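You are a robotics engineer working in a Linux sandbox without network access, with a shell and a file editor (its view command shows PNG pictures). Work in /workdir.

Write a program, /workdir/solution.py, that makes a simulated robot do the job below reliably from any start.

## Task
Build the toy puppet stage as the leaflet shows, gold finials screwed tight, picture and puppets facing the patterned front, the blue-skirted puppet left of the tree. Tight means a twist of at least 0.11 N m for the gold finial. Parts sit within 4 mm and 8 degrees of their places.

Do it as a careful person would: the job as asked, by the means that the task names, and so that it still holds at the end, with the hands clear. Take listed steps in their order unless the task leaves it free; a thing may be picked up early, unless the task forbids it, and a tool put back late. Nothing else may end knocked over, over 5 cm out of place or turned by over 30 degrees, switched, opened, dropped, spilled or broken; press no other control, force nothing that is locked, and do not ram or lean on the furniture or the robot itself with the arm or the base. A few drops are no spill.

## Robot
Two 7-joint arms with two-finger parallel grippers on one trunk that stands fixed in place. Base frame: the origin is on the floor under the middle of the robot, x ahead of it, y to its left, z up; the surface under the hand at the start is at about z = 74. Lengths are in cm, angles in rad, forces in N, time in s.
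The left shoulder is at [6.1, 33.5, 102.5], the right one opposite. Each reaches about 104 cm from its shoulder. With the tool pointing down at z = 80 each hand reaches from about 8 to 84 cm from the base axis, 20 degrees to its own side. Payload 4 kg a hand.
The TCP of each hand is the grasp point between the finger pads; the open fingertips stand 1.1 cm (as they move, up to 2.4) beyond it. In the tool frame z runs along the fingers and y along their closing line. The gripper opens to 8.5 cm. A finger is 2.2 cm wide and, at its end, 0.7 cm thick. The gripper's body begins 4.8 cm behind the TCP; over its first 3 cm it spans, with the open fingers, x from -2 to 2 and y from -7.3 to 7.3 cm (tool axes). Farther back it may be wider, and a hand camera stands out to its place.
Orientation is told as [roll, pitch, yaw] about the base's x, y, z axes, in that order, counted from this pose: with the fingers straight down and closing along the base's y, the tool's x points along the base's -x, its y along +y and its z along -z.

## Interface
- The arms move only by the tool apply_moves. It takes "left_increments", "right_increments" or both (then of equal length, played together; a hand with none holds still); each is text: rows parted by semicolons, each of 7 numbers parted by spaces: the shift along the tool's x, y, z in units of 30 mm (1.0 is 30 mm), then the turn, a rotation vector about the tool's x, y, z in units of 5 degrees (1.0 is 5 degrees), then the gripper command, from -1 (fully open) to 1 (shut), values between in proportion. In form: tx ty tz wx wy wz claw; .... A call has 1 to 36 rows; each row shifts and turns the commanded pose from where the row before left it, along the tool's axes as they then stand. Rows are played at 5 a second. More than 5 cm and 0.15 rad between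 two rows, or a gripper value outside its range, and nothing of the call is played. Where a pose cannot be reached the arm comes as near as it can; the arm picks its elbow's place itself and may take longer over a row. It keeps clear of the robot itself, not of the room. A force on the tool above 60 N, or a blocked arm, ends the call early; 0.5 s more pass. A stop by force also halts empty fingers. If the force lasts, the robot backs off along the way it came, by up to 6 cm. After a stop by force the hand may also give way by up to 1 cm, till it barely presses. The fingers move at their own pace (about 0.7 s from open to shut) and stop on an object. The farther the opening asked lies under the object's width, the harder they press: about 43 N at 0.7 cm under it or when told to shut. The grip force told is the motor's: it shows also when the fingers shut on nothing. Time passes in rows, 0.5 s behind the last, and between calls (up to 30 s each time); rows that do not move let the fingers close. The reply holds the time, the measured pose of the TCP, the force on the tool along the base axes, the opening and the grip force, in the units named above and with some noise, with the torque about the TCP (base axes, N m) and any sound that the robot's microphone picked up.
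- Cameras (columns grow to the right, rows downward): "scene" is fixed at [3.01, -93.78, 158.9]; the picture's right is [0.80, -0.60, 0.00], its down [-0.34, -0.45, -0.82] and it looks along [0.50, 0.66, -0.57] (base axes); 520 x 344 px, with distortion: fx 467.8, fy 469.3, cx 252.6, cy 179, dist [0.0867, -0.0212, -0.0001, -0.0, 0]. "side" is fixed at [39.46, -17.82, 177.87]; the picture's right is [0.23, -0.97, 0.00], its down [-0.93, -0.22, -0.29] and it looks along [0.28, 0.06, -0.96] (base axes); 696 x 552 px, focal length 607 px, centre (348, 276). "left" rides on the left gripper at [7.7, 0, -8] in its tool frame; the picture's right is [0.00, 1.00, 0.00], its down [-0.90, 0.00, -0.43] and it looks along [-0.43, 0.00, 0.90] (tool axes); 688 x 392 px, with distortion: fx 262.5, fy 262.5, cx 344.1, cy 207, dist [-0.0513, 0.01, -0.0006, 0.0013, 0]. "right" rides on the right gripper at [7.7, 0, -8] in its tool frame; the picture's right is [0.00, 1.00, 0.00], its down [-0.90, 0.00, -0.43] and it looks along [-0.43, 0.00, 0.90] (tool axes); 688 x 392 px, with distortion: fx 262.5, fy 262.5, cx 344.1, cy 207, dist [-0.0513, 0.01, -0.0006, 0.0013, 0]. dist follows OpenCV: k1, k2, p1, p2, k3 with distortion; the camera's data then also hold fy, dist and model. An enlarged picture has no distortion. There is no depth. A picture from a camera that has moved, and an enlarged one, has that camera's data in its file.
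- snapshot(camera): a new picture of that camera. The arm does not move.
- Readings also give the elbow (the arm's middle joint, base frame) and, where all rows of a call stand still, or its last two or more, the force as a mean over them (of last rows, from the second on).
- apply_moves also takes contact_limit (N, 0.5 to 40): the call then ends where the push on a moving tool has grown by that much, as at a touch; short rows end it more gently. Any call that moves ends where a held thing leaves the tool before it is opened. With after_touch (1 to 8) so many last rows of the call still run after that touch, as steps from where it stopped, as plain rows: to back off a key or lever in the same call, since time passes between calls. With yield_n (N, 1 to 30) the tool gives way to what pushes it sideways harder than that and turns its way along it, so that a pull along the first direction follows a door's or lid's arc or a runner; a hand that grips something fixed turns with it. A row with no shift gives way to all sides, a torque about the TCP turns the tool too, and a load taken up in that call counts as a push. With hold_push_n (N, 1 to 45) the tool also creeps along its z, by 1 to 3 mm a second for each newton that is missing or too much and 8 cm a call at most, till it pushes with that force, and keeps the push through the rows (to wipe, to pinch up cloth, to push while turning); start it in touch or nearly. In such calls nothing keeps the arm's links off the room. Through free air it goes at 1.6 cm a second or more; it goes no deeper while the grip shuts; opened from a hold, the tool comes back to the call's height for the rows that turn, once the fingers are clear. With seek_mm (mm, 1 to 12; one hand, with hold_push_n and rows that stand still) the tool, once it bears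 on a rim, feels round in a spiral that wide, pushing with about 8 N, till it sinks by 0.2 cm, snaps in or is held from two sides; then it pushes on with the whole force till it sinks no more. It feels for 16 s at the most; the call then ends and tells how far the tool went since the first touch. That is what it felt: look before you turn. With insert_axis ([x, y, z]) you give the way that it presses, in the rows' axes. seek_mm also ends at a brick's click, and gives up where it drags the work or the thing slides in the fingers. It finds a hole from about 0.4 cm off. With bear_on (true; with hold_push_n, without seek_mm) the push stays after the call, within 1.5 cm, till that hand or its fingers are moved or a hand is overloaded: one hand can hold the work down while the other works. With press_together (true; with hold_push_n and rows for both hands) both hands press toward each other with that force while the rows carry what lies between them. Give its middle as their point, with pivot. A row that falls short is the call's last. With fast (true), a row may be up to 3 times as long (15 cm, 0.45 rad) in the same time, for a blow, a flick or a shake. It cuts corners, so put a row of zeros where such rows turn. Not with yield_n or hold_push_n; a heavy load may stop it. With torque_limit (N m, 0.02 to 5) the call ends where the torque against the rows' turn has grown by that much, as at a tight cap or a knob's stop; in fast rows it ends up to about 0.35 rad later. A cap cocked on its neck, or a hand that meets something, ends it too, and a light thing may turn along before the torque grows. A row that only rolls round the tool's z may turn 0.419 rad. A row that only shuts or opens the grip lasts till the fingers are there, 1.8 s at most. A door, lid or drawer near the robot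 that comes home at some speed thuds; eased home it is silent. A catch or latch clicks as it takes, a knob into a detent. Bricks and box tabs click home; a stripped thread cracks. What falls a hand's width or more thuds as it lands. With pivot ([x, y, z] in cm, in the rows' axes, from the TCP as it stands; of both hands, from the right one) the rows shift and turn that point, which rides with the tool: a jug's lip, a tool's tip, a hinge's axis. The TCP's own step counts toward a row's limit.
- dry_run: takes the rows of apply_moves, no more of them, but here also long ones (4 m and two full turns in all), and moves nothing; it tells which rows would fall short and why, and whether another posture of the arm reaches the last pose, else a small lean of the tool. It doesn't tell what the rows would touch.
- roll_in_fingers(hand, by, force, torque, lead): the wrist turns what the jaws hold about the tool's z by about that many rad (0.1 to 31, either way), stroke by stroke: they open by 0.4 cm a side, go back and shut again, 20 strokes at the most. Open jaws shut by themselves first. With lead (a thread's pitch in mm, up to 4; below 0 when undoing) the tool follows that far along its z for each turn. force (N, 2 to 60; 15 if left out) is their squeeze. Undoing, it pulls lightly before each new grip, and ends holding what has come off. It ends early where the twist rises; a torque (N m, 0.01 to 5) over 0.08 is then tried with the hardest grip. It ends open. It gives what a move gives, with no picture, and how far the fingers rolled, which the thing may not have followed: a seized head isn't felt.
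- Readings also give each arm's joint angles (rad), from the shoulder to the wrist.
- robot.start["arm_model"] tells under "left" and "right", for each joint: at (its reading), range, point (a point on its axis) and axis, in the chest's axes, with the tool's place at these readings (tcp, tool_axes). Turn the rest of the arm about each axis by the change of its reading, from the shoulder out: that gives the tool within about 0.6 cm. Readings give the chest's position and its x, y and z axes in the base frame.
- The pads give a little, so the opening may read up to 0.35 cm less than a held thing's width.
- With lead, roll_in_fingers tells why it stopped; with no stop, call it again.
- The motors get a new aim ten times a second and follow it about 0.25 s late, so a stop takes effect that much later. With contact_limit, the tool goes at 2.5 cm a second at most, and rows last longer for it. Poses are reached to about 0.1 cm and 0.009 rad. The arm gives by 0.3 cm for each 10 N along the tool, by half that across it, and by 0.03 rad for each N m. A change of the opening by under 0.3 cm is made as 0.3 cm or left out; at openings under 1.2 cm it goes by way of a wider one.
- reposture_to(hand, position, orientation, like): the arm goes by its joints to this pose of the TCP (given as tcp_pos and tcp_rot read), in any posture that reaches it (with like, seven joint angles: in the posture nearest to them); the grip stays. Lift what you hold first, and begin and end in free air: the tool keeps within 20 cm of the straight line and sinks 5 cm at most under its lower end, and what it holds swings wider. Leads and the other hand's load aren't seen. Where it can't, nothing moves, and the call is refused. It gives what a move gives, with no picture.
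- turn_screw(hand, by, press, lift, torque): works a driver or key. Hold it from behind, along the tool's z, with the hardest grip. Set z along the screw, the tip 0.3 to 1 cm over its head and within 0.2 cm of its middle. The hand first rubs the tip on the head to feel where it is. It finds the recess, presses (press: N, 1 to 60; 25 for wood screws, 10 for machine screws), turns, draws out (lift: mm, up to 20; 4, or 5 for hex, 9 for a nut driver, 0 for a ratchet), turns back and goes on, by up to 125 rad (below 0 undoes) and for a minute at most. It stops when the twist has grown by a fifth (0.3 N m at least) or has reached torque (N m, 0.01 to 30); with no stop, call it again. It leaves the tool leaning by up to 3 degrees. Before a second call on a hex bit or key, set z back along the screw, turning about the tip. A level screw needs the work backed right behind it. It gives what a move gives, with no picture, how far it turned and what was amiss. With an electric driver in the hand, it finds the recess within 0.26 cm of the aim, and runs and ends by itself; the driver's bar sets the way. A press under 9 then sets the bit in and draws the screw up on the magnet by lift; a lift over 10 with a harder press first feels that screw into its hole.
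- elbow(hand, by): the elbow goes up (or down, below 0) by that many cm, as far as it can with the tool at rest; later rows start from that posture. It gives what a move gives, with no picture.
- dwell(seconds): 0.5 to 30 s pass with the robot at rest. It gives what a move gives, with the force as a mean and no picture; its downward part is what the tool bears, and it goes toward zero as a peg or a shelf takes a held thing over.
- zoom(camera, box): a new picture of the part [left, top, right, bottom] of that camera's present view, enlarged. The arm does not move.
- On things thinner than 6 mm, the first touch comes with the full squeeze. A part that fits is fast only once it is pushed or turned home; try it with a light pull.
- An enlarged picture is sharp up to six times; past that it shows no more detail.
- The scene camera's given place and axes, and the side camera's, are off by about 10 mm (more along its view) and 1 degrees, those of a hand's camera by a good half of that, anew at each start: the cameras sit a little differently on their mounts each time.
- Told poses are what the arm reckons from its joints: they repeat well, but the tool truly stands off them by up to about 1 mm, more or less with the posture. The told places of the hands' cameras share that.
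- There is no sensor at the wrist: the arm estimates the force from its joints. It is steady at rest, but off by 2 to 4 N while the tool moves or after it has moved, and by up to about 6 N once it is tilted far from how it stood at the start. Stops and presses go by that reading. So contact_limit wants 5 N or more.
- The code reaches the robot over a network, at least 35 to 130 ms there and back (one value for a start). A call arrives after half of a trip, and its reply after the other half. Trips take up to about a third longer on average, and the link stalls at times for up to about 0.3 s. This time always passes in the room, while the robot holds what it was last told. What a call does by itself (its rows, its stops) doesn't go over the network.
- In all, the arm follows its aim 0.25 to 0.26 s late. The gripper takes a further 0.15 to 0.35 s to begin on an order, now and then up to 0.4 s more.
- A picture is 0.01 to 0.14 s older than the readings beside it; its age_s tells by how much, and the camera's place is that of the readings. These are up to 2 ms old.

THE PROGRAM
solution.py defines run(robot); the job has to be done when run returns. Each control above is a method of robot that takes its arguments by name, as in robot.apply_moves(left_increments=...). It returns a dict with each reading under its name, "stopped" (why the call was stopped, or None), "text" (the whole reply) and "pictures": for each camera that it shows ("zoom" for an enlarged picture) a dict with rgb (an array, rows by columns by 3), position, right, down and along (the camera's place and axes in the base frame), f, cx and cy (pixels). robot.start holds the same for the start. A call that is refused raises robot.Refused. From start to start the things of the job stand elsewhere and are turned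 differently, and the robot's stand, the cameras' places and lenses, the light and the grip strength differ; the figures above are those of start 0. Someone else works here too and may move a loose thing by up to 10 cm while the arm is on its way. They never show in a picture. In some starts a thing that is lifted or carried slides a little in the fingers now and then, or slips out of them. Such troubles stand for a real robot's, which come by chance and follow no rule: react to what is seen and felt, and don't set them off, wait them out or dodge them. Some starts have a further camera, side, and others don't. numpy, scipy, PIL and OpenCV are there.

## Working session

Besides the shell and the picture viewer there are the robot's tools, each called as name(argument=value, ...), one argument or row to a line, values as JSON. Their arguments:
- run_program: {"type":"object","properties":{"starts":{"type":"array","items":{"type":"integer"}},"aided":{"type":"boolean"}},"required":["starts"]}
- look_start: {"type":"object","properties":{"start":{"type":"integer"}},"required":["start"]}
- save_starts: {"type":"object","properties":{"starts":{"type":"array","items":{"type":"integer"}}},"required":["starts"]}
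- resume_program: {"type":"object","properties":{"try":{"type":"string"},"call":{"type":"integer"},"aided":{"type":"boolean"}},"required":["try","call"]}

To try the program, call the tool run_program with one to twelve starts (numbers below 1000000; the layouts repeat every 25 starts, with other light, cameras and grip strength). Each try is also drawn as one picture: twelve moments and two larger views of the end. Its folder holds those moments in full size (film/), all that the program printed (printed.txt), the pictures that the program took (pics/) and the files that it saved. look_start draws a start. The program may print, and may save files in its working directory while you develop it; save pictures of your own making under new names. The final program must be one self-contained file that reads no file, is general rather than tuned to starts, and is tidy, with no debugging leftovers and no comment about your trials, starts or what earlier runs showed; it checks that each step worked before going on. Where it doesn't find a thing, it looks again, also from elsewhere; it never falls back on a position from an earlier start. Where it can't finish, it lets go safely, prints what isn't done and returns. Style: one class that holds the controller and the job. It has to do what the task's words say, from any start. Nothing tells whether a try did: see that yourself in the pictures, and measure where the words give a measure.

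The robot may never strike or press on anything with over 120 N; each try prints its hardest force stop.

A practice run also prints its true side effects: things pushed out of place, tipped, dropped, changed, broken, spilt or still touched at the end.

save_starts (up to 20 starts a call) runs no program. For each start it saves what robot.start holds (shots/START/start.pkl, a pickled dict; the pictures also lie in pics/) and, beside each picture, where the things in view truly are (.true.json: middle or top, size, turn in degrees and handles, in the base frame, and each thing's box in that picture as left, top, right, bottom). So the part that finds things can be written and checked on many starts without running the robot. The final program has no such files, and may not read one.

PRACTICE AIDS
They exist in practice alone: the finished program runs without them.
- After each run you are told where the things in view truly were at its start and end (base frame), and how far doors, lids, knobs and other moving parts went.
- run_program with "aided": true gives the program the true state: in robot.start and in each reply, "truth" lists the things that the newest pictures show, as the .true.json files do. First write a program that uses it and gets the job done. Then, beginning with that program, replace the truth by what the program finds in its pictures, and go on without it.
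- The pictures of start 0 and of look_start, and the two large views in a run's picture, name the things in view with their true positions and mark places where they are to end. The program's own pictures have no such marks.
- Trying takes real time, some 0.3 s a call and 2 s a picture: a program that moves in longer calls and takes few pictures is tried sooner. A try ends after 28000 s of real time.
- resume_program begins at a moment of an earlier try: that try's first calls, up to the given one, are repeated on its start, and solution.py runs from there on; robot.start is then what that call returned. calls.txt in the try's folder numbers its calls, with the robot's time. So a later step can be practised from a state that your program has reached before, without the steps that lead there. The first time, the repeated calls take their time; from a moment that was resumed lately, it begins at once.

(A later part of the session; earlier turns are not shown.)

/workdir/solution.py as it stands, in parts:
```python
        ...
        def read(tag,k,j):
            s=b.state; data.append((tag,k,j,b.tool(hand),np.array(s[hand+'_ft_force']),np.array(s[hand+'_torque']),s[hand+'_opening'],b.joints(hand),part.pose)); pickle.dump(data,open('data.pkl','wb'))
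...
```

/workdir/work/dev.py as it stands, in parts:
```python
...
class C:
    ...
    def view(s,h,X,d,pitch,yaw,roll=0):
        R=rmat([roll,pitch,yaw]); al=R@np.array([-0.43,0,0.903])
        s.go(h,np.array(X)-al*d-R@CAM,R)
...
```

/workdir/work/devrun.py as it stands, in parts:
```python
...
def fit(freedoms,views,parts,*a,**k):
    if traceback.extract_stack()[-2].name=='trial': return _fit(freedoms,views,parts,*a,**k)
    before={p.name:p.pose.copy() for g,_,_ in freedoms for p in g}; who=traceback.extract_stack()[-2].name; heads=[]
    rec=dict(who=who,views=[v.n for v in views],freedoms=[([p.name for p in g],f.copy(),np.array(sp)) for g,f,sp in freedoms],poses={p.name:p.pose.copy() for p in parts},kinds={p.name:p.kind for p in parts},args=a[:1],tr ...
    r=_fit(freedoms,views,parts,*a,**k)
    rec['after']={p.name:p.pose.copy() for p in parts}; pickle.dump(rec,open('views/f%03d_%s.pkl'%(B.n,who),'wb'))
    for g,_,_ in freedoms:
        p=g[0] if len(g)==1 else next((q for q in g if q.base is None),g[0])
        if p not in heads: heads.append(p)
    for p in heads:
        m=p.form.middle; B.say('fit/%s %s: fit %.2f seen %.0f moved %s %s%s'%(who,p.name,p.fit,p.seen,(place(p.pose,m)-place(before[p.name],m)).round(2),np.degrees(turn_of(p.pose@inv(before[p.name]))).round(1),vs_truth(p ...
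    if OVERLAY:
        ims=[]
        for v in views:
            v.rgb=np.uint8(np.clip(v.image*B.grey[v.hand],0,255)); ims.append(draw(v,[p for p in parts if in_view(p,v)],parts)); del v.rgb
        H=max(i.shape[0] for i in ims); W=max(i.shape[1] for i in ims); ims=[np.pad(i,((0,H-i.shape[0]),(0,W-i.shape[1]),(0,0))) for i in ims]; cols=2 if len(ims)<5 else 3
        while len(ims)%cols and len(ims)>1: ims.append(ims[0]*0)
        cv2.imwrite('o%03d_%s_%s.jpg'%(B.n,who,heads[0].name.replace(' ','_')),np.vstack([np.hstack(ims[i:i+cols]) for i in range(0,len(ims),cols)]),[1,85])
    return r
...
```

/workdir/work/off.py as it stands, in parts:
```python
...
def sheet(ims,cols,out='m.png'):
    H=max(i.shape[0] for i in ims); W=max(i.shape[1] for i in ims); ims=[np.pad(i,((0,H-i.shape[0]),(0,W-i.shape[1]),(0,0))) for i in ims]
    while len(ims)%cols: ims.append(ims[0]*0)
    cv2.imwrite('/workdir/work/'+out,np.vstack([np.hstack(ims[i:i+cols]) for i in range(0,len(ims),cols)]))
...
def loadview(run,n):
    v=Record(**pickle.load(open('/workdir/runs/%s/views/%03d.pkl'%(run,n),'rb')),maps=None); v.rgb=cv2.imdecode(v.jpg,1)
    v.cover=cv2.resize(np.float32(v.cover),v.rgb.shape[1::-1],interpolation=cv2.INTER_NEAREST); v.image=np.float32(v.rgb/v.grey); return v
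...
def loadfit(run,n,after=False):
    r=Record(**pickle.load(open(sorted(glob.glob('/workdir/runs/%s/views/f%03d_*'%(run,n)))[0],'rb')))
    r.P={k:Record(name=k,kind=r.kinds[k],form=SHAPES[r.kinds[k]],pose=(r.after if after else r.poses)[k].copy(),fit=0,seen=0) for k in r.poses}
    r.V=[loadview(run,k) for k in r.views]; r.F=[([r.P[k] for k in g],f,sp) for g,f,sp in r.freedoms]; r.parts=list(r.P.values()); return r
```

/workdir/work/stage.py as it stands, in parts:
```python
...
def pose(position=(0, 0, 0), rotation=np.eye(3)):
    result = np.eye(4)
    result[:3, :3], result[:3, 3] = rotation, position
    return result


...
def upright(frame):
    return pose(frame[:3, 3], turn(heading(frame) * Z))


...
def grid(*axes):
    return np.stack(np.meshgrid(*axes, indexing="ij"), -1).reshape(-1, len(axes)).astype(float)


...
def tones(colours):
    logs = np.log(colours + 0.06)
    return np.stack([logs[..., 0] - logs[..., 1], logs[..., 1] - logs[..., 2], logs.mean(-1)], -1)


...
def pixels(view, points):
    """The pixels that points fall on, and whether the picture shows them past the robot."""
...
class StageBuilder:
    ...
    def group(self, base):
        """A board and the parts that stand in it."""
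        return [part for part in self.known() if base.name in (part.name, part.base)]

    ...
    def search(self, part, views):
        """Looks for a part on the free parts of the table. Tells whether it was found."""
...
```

```bash
cd /workdir/work; grep "FINIAL\|stopped" ../runs/029_start6/log.txt | cut -c1-130; cat > t.py <<'E'
from off import *
D=pickle.load(open('/workdir/runs/029_start6/data.pkl','rb'))
import collections
G=collections.defaultdict(list)
for tag,k,j,T,F,M,o,q,P in D:
    lever=(T[:3,3]-P[:3,3])/100; G[tag,k].append(((M+np.cross(lever,F))[2],*(M@T[:3,:3]),*(F@T[:3,:3]),o))
np.set_printoptions(precision=2,linewidth=250)
for key,v in G.items():
    v=np.array(v); print(key)
    for n,c in zip('Tz Mx My Mz Fx Fy Fz op'.split(),v.T): print('  ',n,' '.join('%5.2f'%x if n[0]!='F' else '%5.1f'%x for x in c))
V=[loadview('029_start6',int(os.path.basename(f)[:3])) for f in sorted(glob.glob('/workdir/runs/029_start6/views/[0-9]*.pkl'))]
sheet([V[k].rgb[...,::-1] for k in(-1,-2,-3,5)],2)
E
python t.py
```

```text
469  700.5  FINIAL start [([73.8, 0.6, 94.9], -7.0, 93.5)]
470  700.5  FINIAL start [([73.8, 0.6, 94.9], -7.0, 93.5)]
539  876.6  FINIAL 17 [([73.7, 0.6, 94.5], 114.0, 93.0)]
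592  943.3  FINIAL 1 [([73.7, 0.6, 94.5], 50.0, 93.0)]
610  962.5  FINIAL step 15 [([73.6, 0.6, 94.5], 7.0, 93.0)]
613  964.7  FINIAL step 17 [([73.7, 0.6, 94.5], 2.0, 93.0)]
616  966.9  FINIAL step 19 [([73.7, 0.6, 94.5], -3.0, 93.1)]
619  969.1  FINIAL step 21 [([73.7, 0.5, 94.5], -8.0, 93.1)]
622  971.2  FINIAL step 23 [([73.6, 0.6, 94.5], -14.0, 93.1)]
625  973.5  FINIAL step 25 [([73.7, 0.5, 94.5], -19.0, 93.1)]
628  975.6  FINIAL step 27 [([73.6, 0.6, 94.5], -24.0, 93.0)]
631  977.9  FINIAL step 29 [([73.7, 0.6, 94.5], -30.0, 93.0)]
634  980.0  FINIAL step 31 [([73.7, 0.5, 94.5], -35.0, 93.0)]
637  982.2  FINIAL step 33 [([73.7, 0.5, 94.5], -40.0, 93.0)]
640  984.4  FINIAL step 35 [([73.6, 0.5, 94.5], -45.0, 93.0)]
643  986.5  FINIAL step 37 [([73.7, 0.6, 94.5], -50.0, 93.0)]
646  988.7  FINIAL step 39 [([73.7, 0.5, 94.6], -55.0, 93.1)]
649  991.6  FINIAL step 41 [([73.6, 0.5, 94.5], -55.0, 93.0)]
652  993.8  FINIAL step 43 [([73.8, 0.5, 94.5], -56.0, 93.0)]
655  996.1  FINIAL end [([74.0, 0.4, 94.5], -56.0, 93.0)]
656  996.1  FINIAL end [([74.0, 0.4, 94.5], -56.0, 93.0)]
('open', 0)
   Tz  0.26  0.34  0.21  0.17  0.33  0.28  0.20  0.22  0.08  0.13  0.14  0.21  0.21  0.20  0.19  0.11  0.18  0.16  0.04  0.21  0.14  0.27  0.09  0.08
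   Mx  0.29  0.35  0.14  0.09  0.41  0.25  0.18  0.27 -0.15  0.01  0.17  0.15  0.12  0.07  0.20  0.01  0.14  0.01 -0.08  0.07  0.02  0.13 -0.07  0.09
   My -0.11 -0.21 -0.19 -0.12 -0.16 -0.27 -0.33 -0.20 -0.23 -0.22 -0.28 -0.25 -0.32 -0.32 -0.04 -0.22 -0.26  0.03 -0.31 -0.31 -0.44 -0.45 -0.23 -0.11
   Mz -0.12 -0.17 -0.15 -0.14 -0.12 -0.17 -0.13 -0.08 -0.19 -0.15 -0.06 -0.15 -0.17 -0.19 -0.11 -0.12 -0.13 -0.19 -0.11 -0.20 -0.15 -0.23 -0.15 -0.04
   Fx   0.5   1.2   1.6   0.4   0.5   1.0   1.4   1.8   1.5   1.7   1.8   1.6   1.6   1.4   0.5   1.0   0.9  -0.3   1.4   2.3   1.3   1.3   0.8   0.5
   Fy   0.6   1.9   0.8   0.2   1.8   1.2  -0.1   0.7  -1.1   0.0   0.4   0.5   0.4  -0.2   0.3  -0.2   0.1  -1.0  -1.1  -0.2  -0.1   0.6  -0.7  -0.1
   Fz  -0.5  -0.2   0.7  -0.4   0.6   0.1  -0.3   0.0  -0.1  -0.1   0.0   0.9   0.7   0.6  -0.9   0.1   0.5  -1.3  -0.9  -1.6  -0.2  -0.0   0.7  -0.7
   op  3.55  3.55  3.55  3.55  3.55  3.55  3.55  3.55  3.55  3.55  3.55  3.55  3.55  3.55  3.55  3.55  3.55  3.55  3.55  3.55  3.55  3.55  3.55  3.55
('shut', 1)
   Tz  0.29
   Mx  0.27
   My -0.04
   Mz -0.17
   Fx   0.6
   Fy   1.5
   Fz  -0.4
   op  2.52
('held', 1)
   Tz  0.21  0.28  0.17  0.27  0.26  0.23  0.19  0.37  0.27  0.15  0.28  0.19  0.19  0.36  0.26  0.23  0.19  0.19  0.16  0.23  0.24  0.19  0.15  0.18
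   Mx  0.26  0.42  0.36  0.56  0.50  0.24  0.21  0.32  0.32 -0.05  0.30  0.13  0.23  0.52  0.22  0.28  0.07  0.27  0.25  0.30  0.41  0.15  0.22  0.17
   My -0.26 -0.23 -0.13 -0.45 -0.16 -0.31 -0.18 -0.25 -0.17 -0.20 -0.17 -0.09 -0.36 -0.08 -0.17 -0.40  0.12 -0.11 -0.02 -0.30 -0.24 -0.33 -0.37 -0.20
   Mz -0.08 -0.08  0.01  0.01 -0.00 -0.12 -0.09 -0.23 -0.12 -0.20 -0.14 -0.15 -0.09 -0.10 -0.16 -0.09 -0.18 -0.08 -0.04 -0.09 -0.04 -0.15 -0.07 -0.12
   Fx   0.9   1.5   2.0   2.5   0.1   1.5   1.7   1.7   0.8   1.7   1.5   0.9   1.3   0.5   0.5   1.4  -0.1   1.8  -0.0   2.5   1.7   0.9   0.8   0.4
   Fy   0.8   0.1   0.5   0.4   0.6   0.4   0.8   1.4   1.1  -0.3   1.4   0.1  -0.1   1.3   0.6   1.1  -0.5  -0.8   0.4   0.4  -0.3  -1.8  -2.7  -1.1
   Fz   0.0  -0.8   0.3  -1.0  -0.2   0.2  -0.9  -0.7  -1.2  -0.2   0.4  -1.2  -2.0  -0.8  -0.8  -0.5  -0.2  -0.1  -0.6  -1.0  -1.3   0.5   0.1  -1.5
   op  2.52  2.52  2.52  2.52  2.52  2.52  2.52  2.52  2.52  2.52  2.52  2.52  2.52  2.52  2.52  2.52  2.52  2.52  2.52  2.52  2.52  2.52  2.52  2.52
('opened', 1)
   Tz -0.01
   Mx -0.19
   My -0.28
   Mz -0.11
   Fx   1.1
   Fy  -1.4
   Fz  -0.9
   op  3.51
('shut', 2)
   Tz  0.22
   Mx  0.13
   My -0.38
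   Mz -0.18
   Fx   2.2
   Fy   0.3
   Fz   0.7
   op  2.52
('held', 2)
   Tz  0.22  0.29  0.13  0.25  0.09  0.38  0.19  0.13  0.25  0.29  0.28  0.21  0.31  0.19  0.23  0.37  0.22  0.29  0.20  0.27  0.46  0.41  0.28  0.36  0.43  0.40  0.19  0.42  0.27  0.40  0.42  0.15  0.30  0.32  0.36  0.41  0.40  0.35  0.30  0.30  0.38  0.38  0.26  0.34  0.33
   Mx  0.17  0.41  0.32  0.34  0.01  0.30  0.02  0.07  0.24  0.36  0.23  0.29  0.27  0.21  0.16  0.44  0.22  0.34  0.20  0.44  0.25  0.35  0.37  0.19  0.19  0.27  0.02  0.21  0.10  0.34  0.26 -0.01  0.28  0.16  0.22  0.17  0.14 -0.01  0.04  0.19  0.20  0.24  0.17  0.17  0.18
   My -0.12 -0.20 -0.27 -0.27 -0.20 -0.11 -0.23 -0.18 -0.19 -0.09 -0.18 -0.18 -0.01 -0.12 -0.11 -0.01 -0.04 -0.21 -0.18 -0.25 -0.10 -0.38 -0.13 -0.15 -0.49 -0.15 -0.19 -0.03 -0.17 -0.08 -0.20 -0.39 -0.31 -0.30 -0.07 -0.15 -0.16  0.13  0.07 -0.21 -0.04 -0.09 -0.28  0.04  0.09
   Mz -0.16 -0.09  0.04 -0.09 -0.11 -0.24 -0.21 -0.12 -0.16 -0.13 -0.19 -0.08 -0.21 -0.12 -0.20 -0.18 -0.15 -0.17 -0.14 -0.07 -0.40 -0.29 -0.12 -0.33 -0.42 -0.33 -0.25 -0.39 -0.28 -0.29 -0.36 -0.21 -0.19 -0.28 -0.30 -0.38 -0.37 -0.41 -0.34 -0.27 -0.34 -0.30 -0.20 -0.29 -0.29
   Fx   1.8   0.4   1.0   0.8   1.3   1.3   2.0   2.7   2.5   1.1   2.4   1.4   0.9   1.9   2.2   1.0   1.0   1.8   1.5   2.1  -0.0   1.3  -0.1   1.8   2.5  -0.1   0.5  -0.3   0.2  -0.3  -0.7   0.2   1.1   1.5   0.1   2.1   1.3  -1.3  -2.7  -1.2   0.1   3.0   4.4  -0.1  -2.5
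   Fy   0.1   1.1   0.2  -0.3  -1.4   2.5   0.2  -1.6  -1.5   0.4  -0.3  -0.2  -1.2  -2.2  -2.4  -1.0  -2.3  -1.8  -1.8  -0.6  -1.6  -2.0  -1.5  -2.6  -2.8  -2.2  -3.9  -2.6  -2.4  -2.7  -2.6  -3.2  -1.4  -0.5  -0.8   0.4   1.3  -0.1  -1.0  -2.9  -0.7  -0.3  -0.1  -0.4  -1.2
   Fz   0.8   1.6   1.4   0.8  -1.2  -0.0   0.5   0.2  -0.0  -0.3  -0.8  -1.2  -0.7  -0.6  -1.7  -0.4  -1.6  -0.6  -0.9   0.0  -1.0  -0.5  -1.2  -1.9  -2.6  -3.1  -2.8  -5.2  -4.4  -1.8  -4.3  -4.0  -1.2  -0.8  -1.8   0.4   1.8   3.9   3.6   1.6  -0.3  -1.9  -4.2  -4.2  -4.5
   op  2.52  2.52  2.52  2.52  2.52  2.52  2.52  2.52  2.52  2.52  2.52  2.52  2.52  2.52  2.52  2.52  2.52  2.52  2.52  2.52  2.52  2.52  2.52  2.52  2.52  2.52  2.52  2.52  2.52  2.52  2.52  2.52  2.52  2.52  2.52  2.52  2.52  2.52  2.52  2.55  2.55  2.55  2.55  2.55  2.52
('opened', 2)
   Tz  0.20
   Mx  0.05
   My  0.12
   Mz -0.20
   Fx  -1.4
   Fy   0.2
   Fz  -0.9
   op  3.51
```

View /workdir/work/m.png

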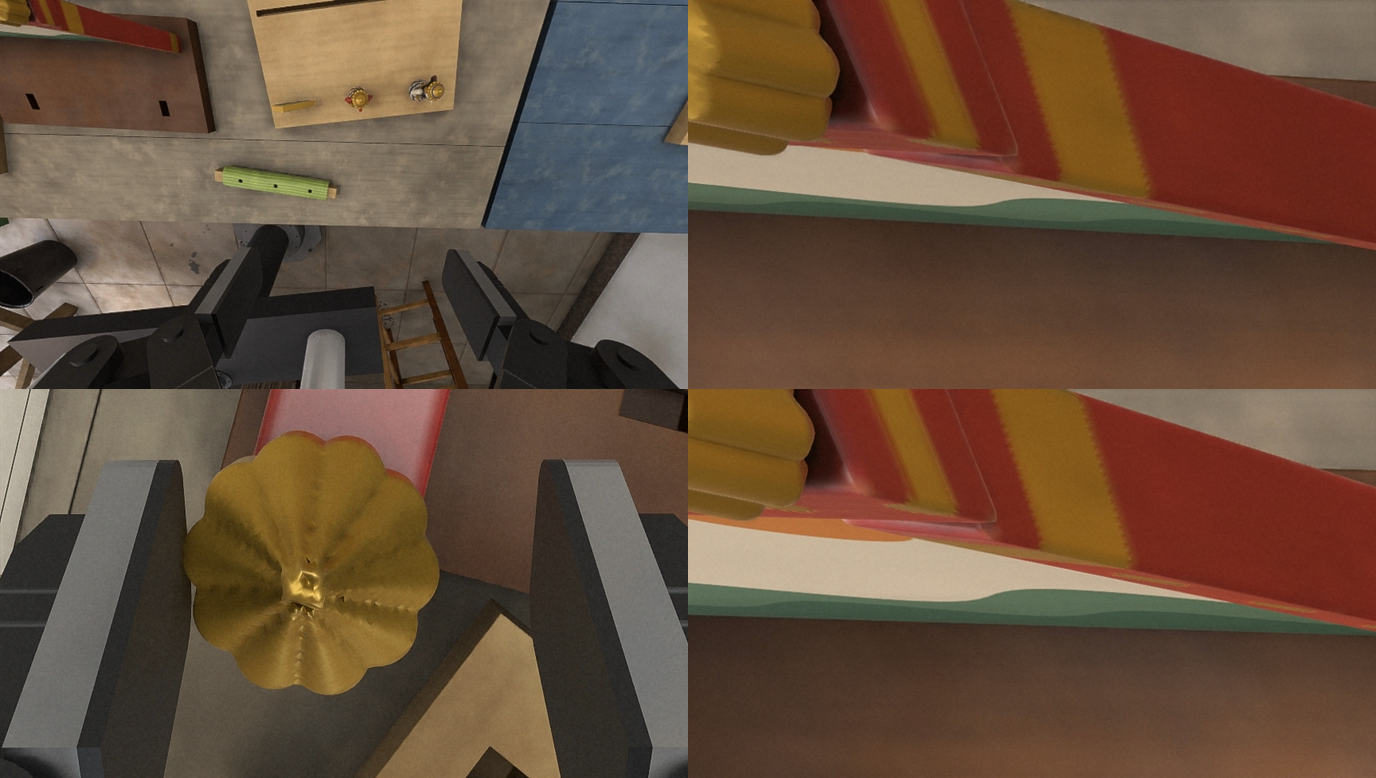

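```bash
cd /workdir/work; awk '$1>=570 && $1<=600' ../runs/026_start9/log.txt | grep -v "trial/\|floor:" | cut -c1-175 | head -40; ls ../runs/026_start9/c*; for s in 0 1 2 4 5 6 8 9; do grep "trial/<genexpr>" ../runs/026_start$s/log.txt | python3 -c "
import sys,re
L=sys.stdin.read().split('\n')[:-1]
for a,b in zip(L[::2],L[1::2]):
    f=lambda l:(float(re.search(r' (-?[\d.]+) fit',l).group(1)),[float(x) for x in re.search(r'at \[(.*?)\]',l).group(1).split()])
    (sa,pa),(sb,pb)=f(a),f(b)
    p=pb if sb>sa+.15 else pa
    if sum(x*x for x in p)>.45 or sb>sa+.15: print($s,a.split()[0],' '.join(a.split()[3:]),'|',' '.join(b.split()[3:]))
"; done
```

```text
570  768.9     set_jaws right 3.50 -> 3.53 [0.0, 1.0, -3.0]
570  768.9    stroke right right finial 0.050 force [0.0, 1.0, -3.0] torque [-0.27, 0.01, 0.1]
572  777.4     set_jaws right 1.75 -> 2.51 [0.2, -0.2, -2.0]
574  780.6     set_jaws right 3.50 -> 3.53 [-0.7, 0.5, -0.8]
574  780.6    stroke right right finial 0.160 force [-0.7, 0.5, -0.8] torque [-0.16, 0.04, 0.31]
574  780.6    release right
575  781.9     set_jaws right 3.90 -> 3.91 [-0.7, 0.6, -0.6]
577  784.5     TRUTH gold finial [69.6, -24.2, 94.4] -130.0 0
580  784.5     fit/check right finial: fit 0.77 seen 34 moved [ 0.04 -0.04 -0.04] [ 0.2 -0.6  3.3] err [-0.08 -0.15 -0.02] yaw 33 tilt 1/0
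580  784.5     fit/check right post: fit 0.68 seen 17 moved [0.03 0.01 0.  ] [-0.3  0.2 -0.8] err [-0.12 -0.09  0.01] yaw 4 tilt 0/0
580  784.5    check right right finial sunk [1.23]off (array([ 0.13, -0.1 , -0.05]), array([ 0.3, -0.5,  0. ]))
580  784.5  install left finial
580  784.5   pick left finial
580  784.5    choose_grip left finial left cost 3.9 at [0.9 0.  3. ] z [-0.5   0.   -0.87] x [-0.9  0.   0.5]
582  789.1    guesses left finial 1.72 0.77 (70.3 29.7 -89)
582  789.1    fit/spot left finial: fit 0.72 seen 8 moved [ 0. -0.  0.] [ 0.  -0.   0.2] err [ 0.1  -0.12 -0.11] yaw -64 tilt 0/0
584  791.6    guesses left finial 1.69 0.77 (70.3 29.7 -118)
584  791.6    fit/spot left finial: fit 0.72 seen 8 moved [-0. -0.  0.] [ 0. -0. -0.] err [ 0.11 -0.11 -0.1 ] yaw 87 tilt 0/0
588  799.4    set_jaws left 0.00 -> 2.57 [0.0, 1.2, 2.1]
589  800.8   unwind left
589  800.8    park left
589  800.8  TROUBLE the left hand has no clear way back park<unwind<travel<install<build
589  800.8  recover left finial
591  824.1  install left finial
591  824.1   unwind left
591  824.1    park left
597  845.1    watch right az -92 el 28 d 30
599  845.1    fit/measure left finial: fit 0.75 seen 28 moved [-0.05  0.03  0.06] [ 1.5 -0.  -0.1] err [ 0.02 -0.04 -0.06] yaw 87 tilt 1/0
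599  845.1    fit/measure left post: fit 0.68 seen 11 moved [ 0.03  0.12 -0.01] [-0.3  0.1  0.8] err [ 0.02 -0.13 -0.02] yaw 0 tilt 0/0
599  845.1   measure left left finial tips-mouths [[-0.14, -0.07, 2.96]] part [ 3.96 12.54 20.76] [  0.8  -1.2 120.4] force [2.2, 0.2, 0.7]
599  845.1   enter left left finial
../runs/026_start9/c044_install_right_post.pkl
../runs/026_start9/c087_install_left_post.pkl
../runs/026_start9/c137_install_backdrop.pkl
../runs/026_start9/c399_install_gable.pkl
../runs/026_start9/c473_install_right_finial.pkl
../runs/026_start9/c520_screw_right_finial.pkl
../runs/026_start9/c580_install_left_finial.pkl
../runs/026_start9/c589_recover_left_finial.pkl
../runs/026_start9/c591_install_left_finial.pkl
../runs/026_start9/c692_recover_left_finial.pkl
../runs/026_start9/c693_install_left_finial.pkl
../runs/026_start9/calls.txt
0 104 left post 0.64 fit 0.34 at [ 0.28 -0. -0.65] [-1. -5. -0.] | left post 1.53 fit 0.81 at [-0.06 0.11 -1.23] [ -2. -12. 1.]
0 170 backdrop 1.53 fit 0.83 at [ 0.05 0.17 -0.66] [ 3. -0. 0.] | backdrop 1.52 fit 0.83 at [ 0.05 0.17 -0.67] [ 3. -0. 0.]
4 159 backdrop 1.40 fit 0.77 at [-0.1 -0.75 0.09] [ 0. -0. 0.] | backdrop 1.41 fit 0.77 at [-0.1 -0.76 0.1 ] [ 0. -0. 0.]
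```

```bash
cd /workdir/work; cat > t.py <<'E'
from resid import *
import re
def flutes(view,part,parts):
    fit([([part], part.pose, (0.3, 0.3, 0.01, .001, .001, .001))], [view], parts)
    out=[]
    for lo,hi in((.5,.8),(.8,1.1),(.6,1.1)):
        angles, radii = grid(np.arange(120) * np.pi / 60, np.linspace(lo, hi, 6)).T
        cone = np.c_[radii * np.cos(angles), radii * np.sin(angles), 3.03 - 1.275 * radii]
        row, column, seen = pixels(view, part.pose[:3, 3] + cone)
        shade = tones(view.image[row, column])[:, 2]
        out.append(((shade - shade.mean()) * np.exp(10j * angles))[seen].mean())
    return np.array(out),seen.mean()
for run in('027_start6','029_start6'):
  for l in open('/workdir/runs/%s/log.txt'%run):
    if 'FINIAL' in l:
        n=int(l.split()[0]); c,yaw,foot=eval(l[l.index('[('):l.index(')]')+2])[0]
        v=loadview(run,n)
        if v.hand!='left': continue
        p=Record(name='f',kind='finial',form=SHAPES['finial'],pose=pose((c[0]-.1,c[1]-.1,c[2]-1.4)))
        z,s=flutes(v,p,[p]); print(n,yaw,'fit %.2f'%p.fit,'seen %.2f'%s,np.abs(z).round(3),((np.degrees(np.angle(z))/10-yaw+18)%36-18).round(1))
for s in(0,1,2,4,5,6,8,9):
    run='026_start%d'%s; n0=int(os.path.basename(glob.glob('/workdir/runs/%s/c*screw_right*'%run)[0])[1:4])
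    f=[int(os.path.basename(f)[1:4]) for f in sorted(glob.glob('/workdir/runs/%s/views/f*spot*'%run))]; n=[k for k in f if k>n0][1]
    r=loadfit(run,n,True); p=r.P['right finial']; p.pose=upright(p.pose); yaw=[t['yaw'] for t in r.truth if t['name']=='gold finial' and t['centre'][2]>90][0]
    z,sn=flutes(r.V[0],p,r.parts); print(run,yaw,'fit %.2f'%p.fit,'seen %.2f'%sn,np.abs(z).round(3),((np.degrees(np.angle(z))/10-yaw+18)%36-18).round(1))
E
python t.py
```

```text
469 -7.0 fit 0.71 seen 1.00 [0.021 0.019 0.019] [-15.9 -14.2 -15.1]
474 -127.0 fit 0.70 seen 1.00 [0.034 0.019 0.023] [-15.1 -14.8 -14.3]
479 113.0 fit 0.70 seen 1.00 [0.035 0.031 0.03 ] [-14.1 -14.  -13.7]
484 -7.0 fit 0.70 seen 1.00 [0.026 0.025 0.026] [-14.4 -12.9 -13.8]
489 -126.0 fit 0.70 seen 1.00 [0.031 0.016 0.021] [-15.3 -13.  -14.1]
494 115.0 fit 0.69 seen 1.00 [0.033 0.027 0.026] [-15.1 -15.2 -14.5]
499 -5.0 fit 0.71 seen 1.00 [0.024 0.025 0.025] [-13.7 -12.3 -13.1]
504 -121.0 fit 0.70 seen 1.00 [0.028 0.015 0.02 ] [-16.  -13.  -13.9]
509 120.0 fit 0.70 seen 1.00 [0.032 0.017 0.022] [-13.9 -10.2 -11.8]
514 1.0 fit 0.70 seen 1.00 [0.03  0.029 0.028] [-13.6 -14.4 -13.9]
519 -119.0 fit 0.70 seen 1.00 [0.027 0.025 0.025] [-14.6 -13.5 -13.5]
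524 121.0 fit 0.70 seen 1.00 [0.029 0.017 0.02 ] [-15.  -10.8 -12.9]
529 1.0 fit 0.70 seen 1.00 [0.034 0.023 0.026] [-13.9 -13.6 -13.5]
534 -119.0 fit 0.68 seen 1.00 [0.027 0.025 0.023] [-13.2 -12.8 -12.3]
539 122.0 fit 0.70 seen 1.00 [0.03  0.018 0.02 ] [-14.3 -10.  -12.1]
544 2.0 fit 0.70 seen 1.00 [0.033 0.02  0.027] [-13.2 -13.  -13.3]
549 -118.0 fit 0.70 seen 1.00 [0.022 0.021 0.02 ] [-13.2 -10.2 -10.9]
554 123.0 fit 0.69 seen 1.00 [0.027 0.022 0.022] [-12.7  -9.4 -10.2]
559 4.0 fit 0.70 seen 1.00 [0.031 0.019 0.024] [-14.1 -13.2 -13.6]
469 -7.0 fit 0.71 seen 1.00 [0.02  0.02  0.019] [-16.3 -14.6 -15.3]
539 114.0 fit 0.69 seen 1.00 [0.026 0.017 0.02 ] [-14.2 -12.  -12.6]
592 50.0 fit 0.71 seen 1.00 [0.027 0.012 0.018] [-15.  -13.1 -14.1]
610 7.0 fit 0.68 seen 1.00 [0.023 0.026 0.024] [15.  14.3 14.4]
613 2.0 fit 0.66 seen 1.00 [0.024 0.027 0.024] [16.6 14.7 15.1]
616 -3.0 fit 0.67 seen 1.00 [0.02  0.024 0.022] [16.2 13.6 14.5]
619 -8.0 fit 0.68 seen 1.00 [0.024 0.019 0.021] [15.8 14.1 14.9]
622 -14.0 fit 0.67 seen 1.00 [0.023 0.019 0.02 ] [16.6 14.6 15.8]
625 -19.0 fit 0.65 seen 1.00 [0.026 0.023 0.025] [15.8 15.2 15.5]
628 -24.0 fit 0.65 seen 1.00 [0.025 0.03  0.027] [15.9 15.2 15.3]
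631 -30.0 fit 0.67 seen 1.00 [0.028 0.027 0.027] [16.7 15.4 15.7]
634 -35.0 fit 0.65 seen 1.00 [0.029 0.025 0.026] [17.9 16.2 17.1]
637 -40.0 fit 0.65 seen 1.00 [0.027 0.019 0.023] [-17.9  17.3  17.8]
640 -45.0 fit 0.67 seen 1.00 [0.027 0.018 0.021] [-16.5 -16.9 -16.9]
643 -50.0 fit 0.67 seen 1.00 [0.031 0.022 0.027] [-15.9 -15.3 -15.4]
646 -55.0 fit 0.67 seen 1.00 [0.024 0.026 0.025] [-15.1 -13.8 -14.1]
649 -55.0 fit 0.68 seen 1.00 [0.024 0.029 0.028] [-15.1 -13.7 -13.9]
652 -56.0 fit 0.67 seen 1.00 [0.029 0.024 0.027] [-14.4 -12.4 -13. ]
655 -56.0 fit 0.66 seen 1.00 [0.028 0.024 0.026] [-15.4 -14.9 -15.1]
026_start0 -41.0 fit 0.68 seen 1.00 [0.008 0.006 0.002] [ 15.1 -10.2 -15. ]
026_start1 28.0 fit 0.69 seen 1.00 [0.011 0.023 0.017] [ 17.3 -14.7 -15.4]
026_start2 24.0 fit 0.59 seen 1.00 [0.017 0.011 0.013] [ 16.7 -17.9  17.1]
026_start4 159.0 fit 0.63 seen 1.00 [0.008 0.007 0.004] [12.5  0.8  2.6]
026_start5 -137.0 fit 0.67 seen 1.00 [0.012 0.006 0.009] [-17.8  14.3  14.7]
026_start6 -26.0 fit 0.67 seen 1.00 [0.019 0.019 0.018] [-17.6  17.8  17.9]
026_start8 -133.0 fit 0.53 seen 1.00 [0.019 0.012 0.016] [-1.4 -0.4 -1.1]
026_start9 -92.0 fit 0.69 seen 1.00 [0.017 0.011 0.013] [16.1 16.8 16.8]
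```

```bash
cd /workdir/work; cat > t.py <<'E'
from resid import *
def flutes(view,part,parts):
    fit([([part], part.pose, (0.3, 0.3, 0.01, .001, .001, .001))], [view], parts)
    angles, radii = grid(np.arange(120) * np.pi / 60, np.linspace(0.4, 1.1, 12)).T
    cone = np.c_[radii * np.cos(angles), radii * np.sin(angles), 3.03 - 1.275 * radii]
    row, column, seen = pixels(view, part.pose[:3, 3] + cone)
    return np.fft.fft(np.log(view.image[row,column].sum(1)+.1).reshape(120,-1),axis=0)[8:13]
for run in('027_start6',):
  last=None
  for l in open('/workdir/runs/%s/log.txt'%run):
    if 'FINIAL' in l:
        n=int(l.split()[0]); c,yaw,foot=eval(l[l.index('[('):l.index(')]')+2])[0]
        v=loadview(run,n)
        p=Record(name='f',kind='finial',form=SHAPES['finial'],pose=pose((c[0]-.1,c[1]-.1,c[2]-1.4)))
        z=flutes(v,p,[p])
        if last: w=np.vdot(last[0],z); print(n,yaw,'coh %.2f'%(abs(w)/norm(z)/norm(last[0])),'rms %.3f'%(norm(z)/120/12**.5),((-np.degrees(np.angle(w))/10-yaw+last[1]+18)%36-18).round(1))
        last=z,yaw
for s in(0,1,2,4,5,6,8,9):
    run='026_start%d'%s; n0=int(os.path.basename(glob.glob('/workdir/runs/%s/c*screw_right*'%run)[0])[1:4])
    f=[int(os.path.basename(f)[1:4]) for f in sorted(glob.glob('/workdir/runs/%s/views/f*spot*'%run))]; Z2=[]
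    for n in [k for k in f if k>n0][:2]:
        r=loadfit(run,n,True); p=r.P['right finial']; p.pose=upright(p.pose); Z2.append(flutes(r.V[0],p,r.parts))
    w=np.vdot(*Z2); print(run,'coh %.2f'%(abs(w)/norm(Z2[0])/norm(Z2[1])),'rms %.3f'%(norm(Z2[1])/120/12**.5),(np.degrees(np.angle(w))/10).round(1))
E
python t.py
```

```text
474 -127.0 coh 0.65 rms 0.048 0.6
479 113.0 coh 0.85 rms 0.050 0.8
484 -7.0 coh 0.84 rms 0.047 0.5
489 -126.0 coh 0.83 rms 0.046 0.4
494 115.0 coh 0.80 rms 0.050 0.1
499 -5.0 coh 0.83 rms 0.044 1.0
504 -121.0 coh 0.79 rms 0.042 -0.8
509 120.0 coh 0.83 rms 0.045 1.6
514 1.0 coh 0.76 rms 0.051 -0.8
519 -119.0 coh 0.87 rms 0.045 0.2
524 121.0 coh 0.81 rms 0.043 0.2
529 1.0 coh 0.84 rms 0.051 1.1
534 -119.0 coh 0.85 rms 0.044 0.9
539 122.0 coh 0.77 rms 0.042 -0.4
544 2.0 coh 0.80 rms 0.047 1.1
549 -118.0 coh 0.72 rms 0.039 0.5
554 123.0 coh 0.80 rms 0.042 1.0
559 4.0 coh 0.77 rms 0.046 -0.7
026_start0 coh 0.86 rms 0.050 -0.9
026_start1 coh 0.72 rms 0.073 -0.4
026_start2 coh 0.84 rms 0.042 -0.1
026_start4 coh 0.84 rms 0.044 0.2
026_start5 coh 0.88 rms 0.046 0.5
026_start6 coh 0.82 rms 0.056 -0.2
026_start8 coh 0.84 rms 0.062 -0.1
026_start9 coh 0.90 rms 0.071 0.2
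```

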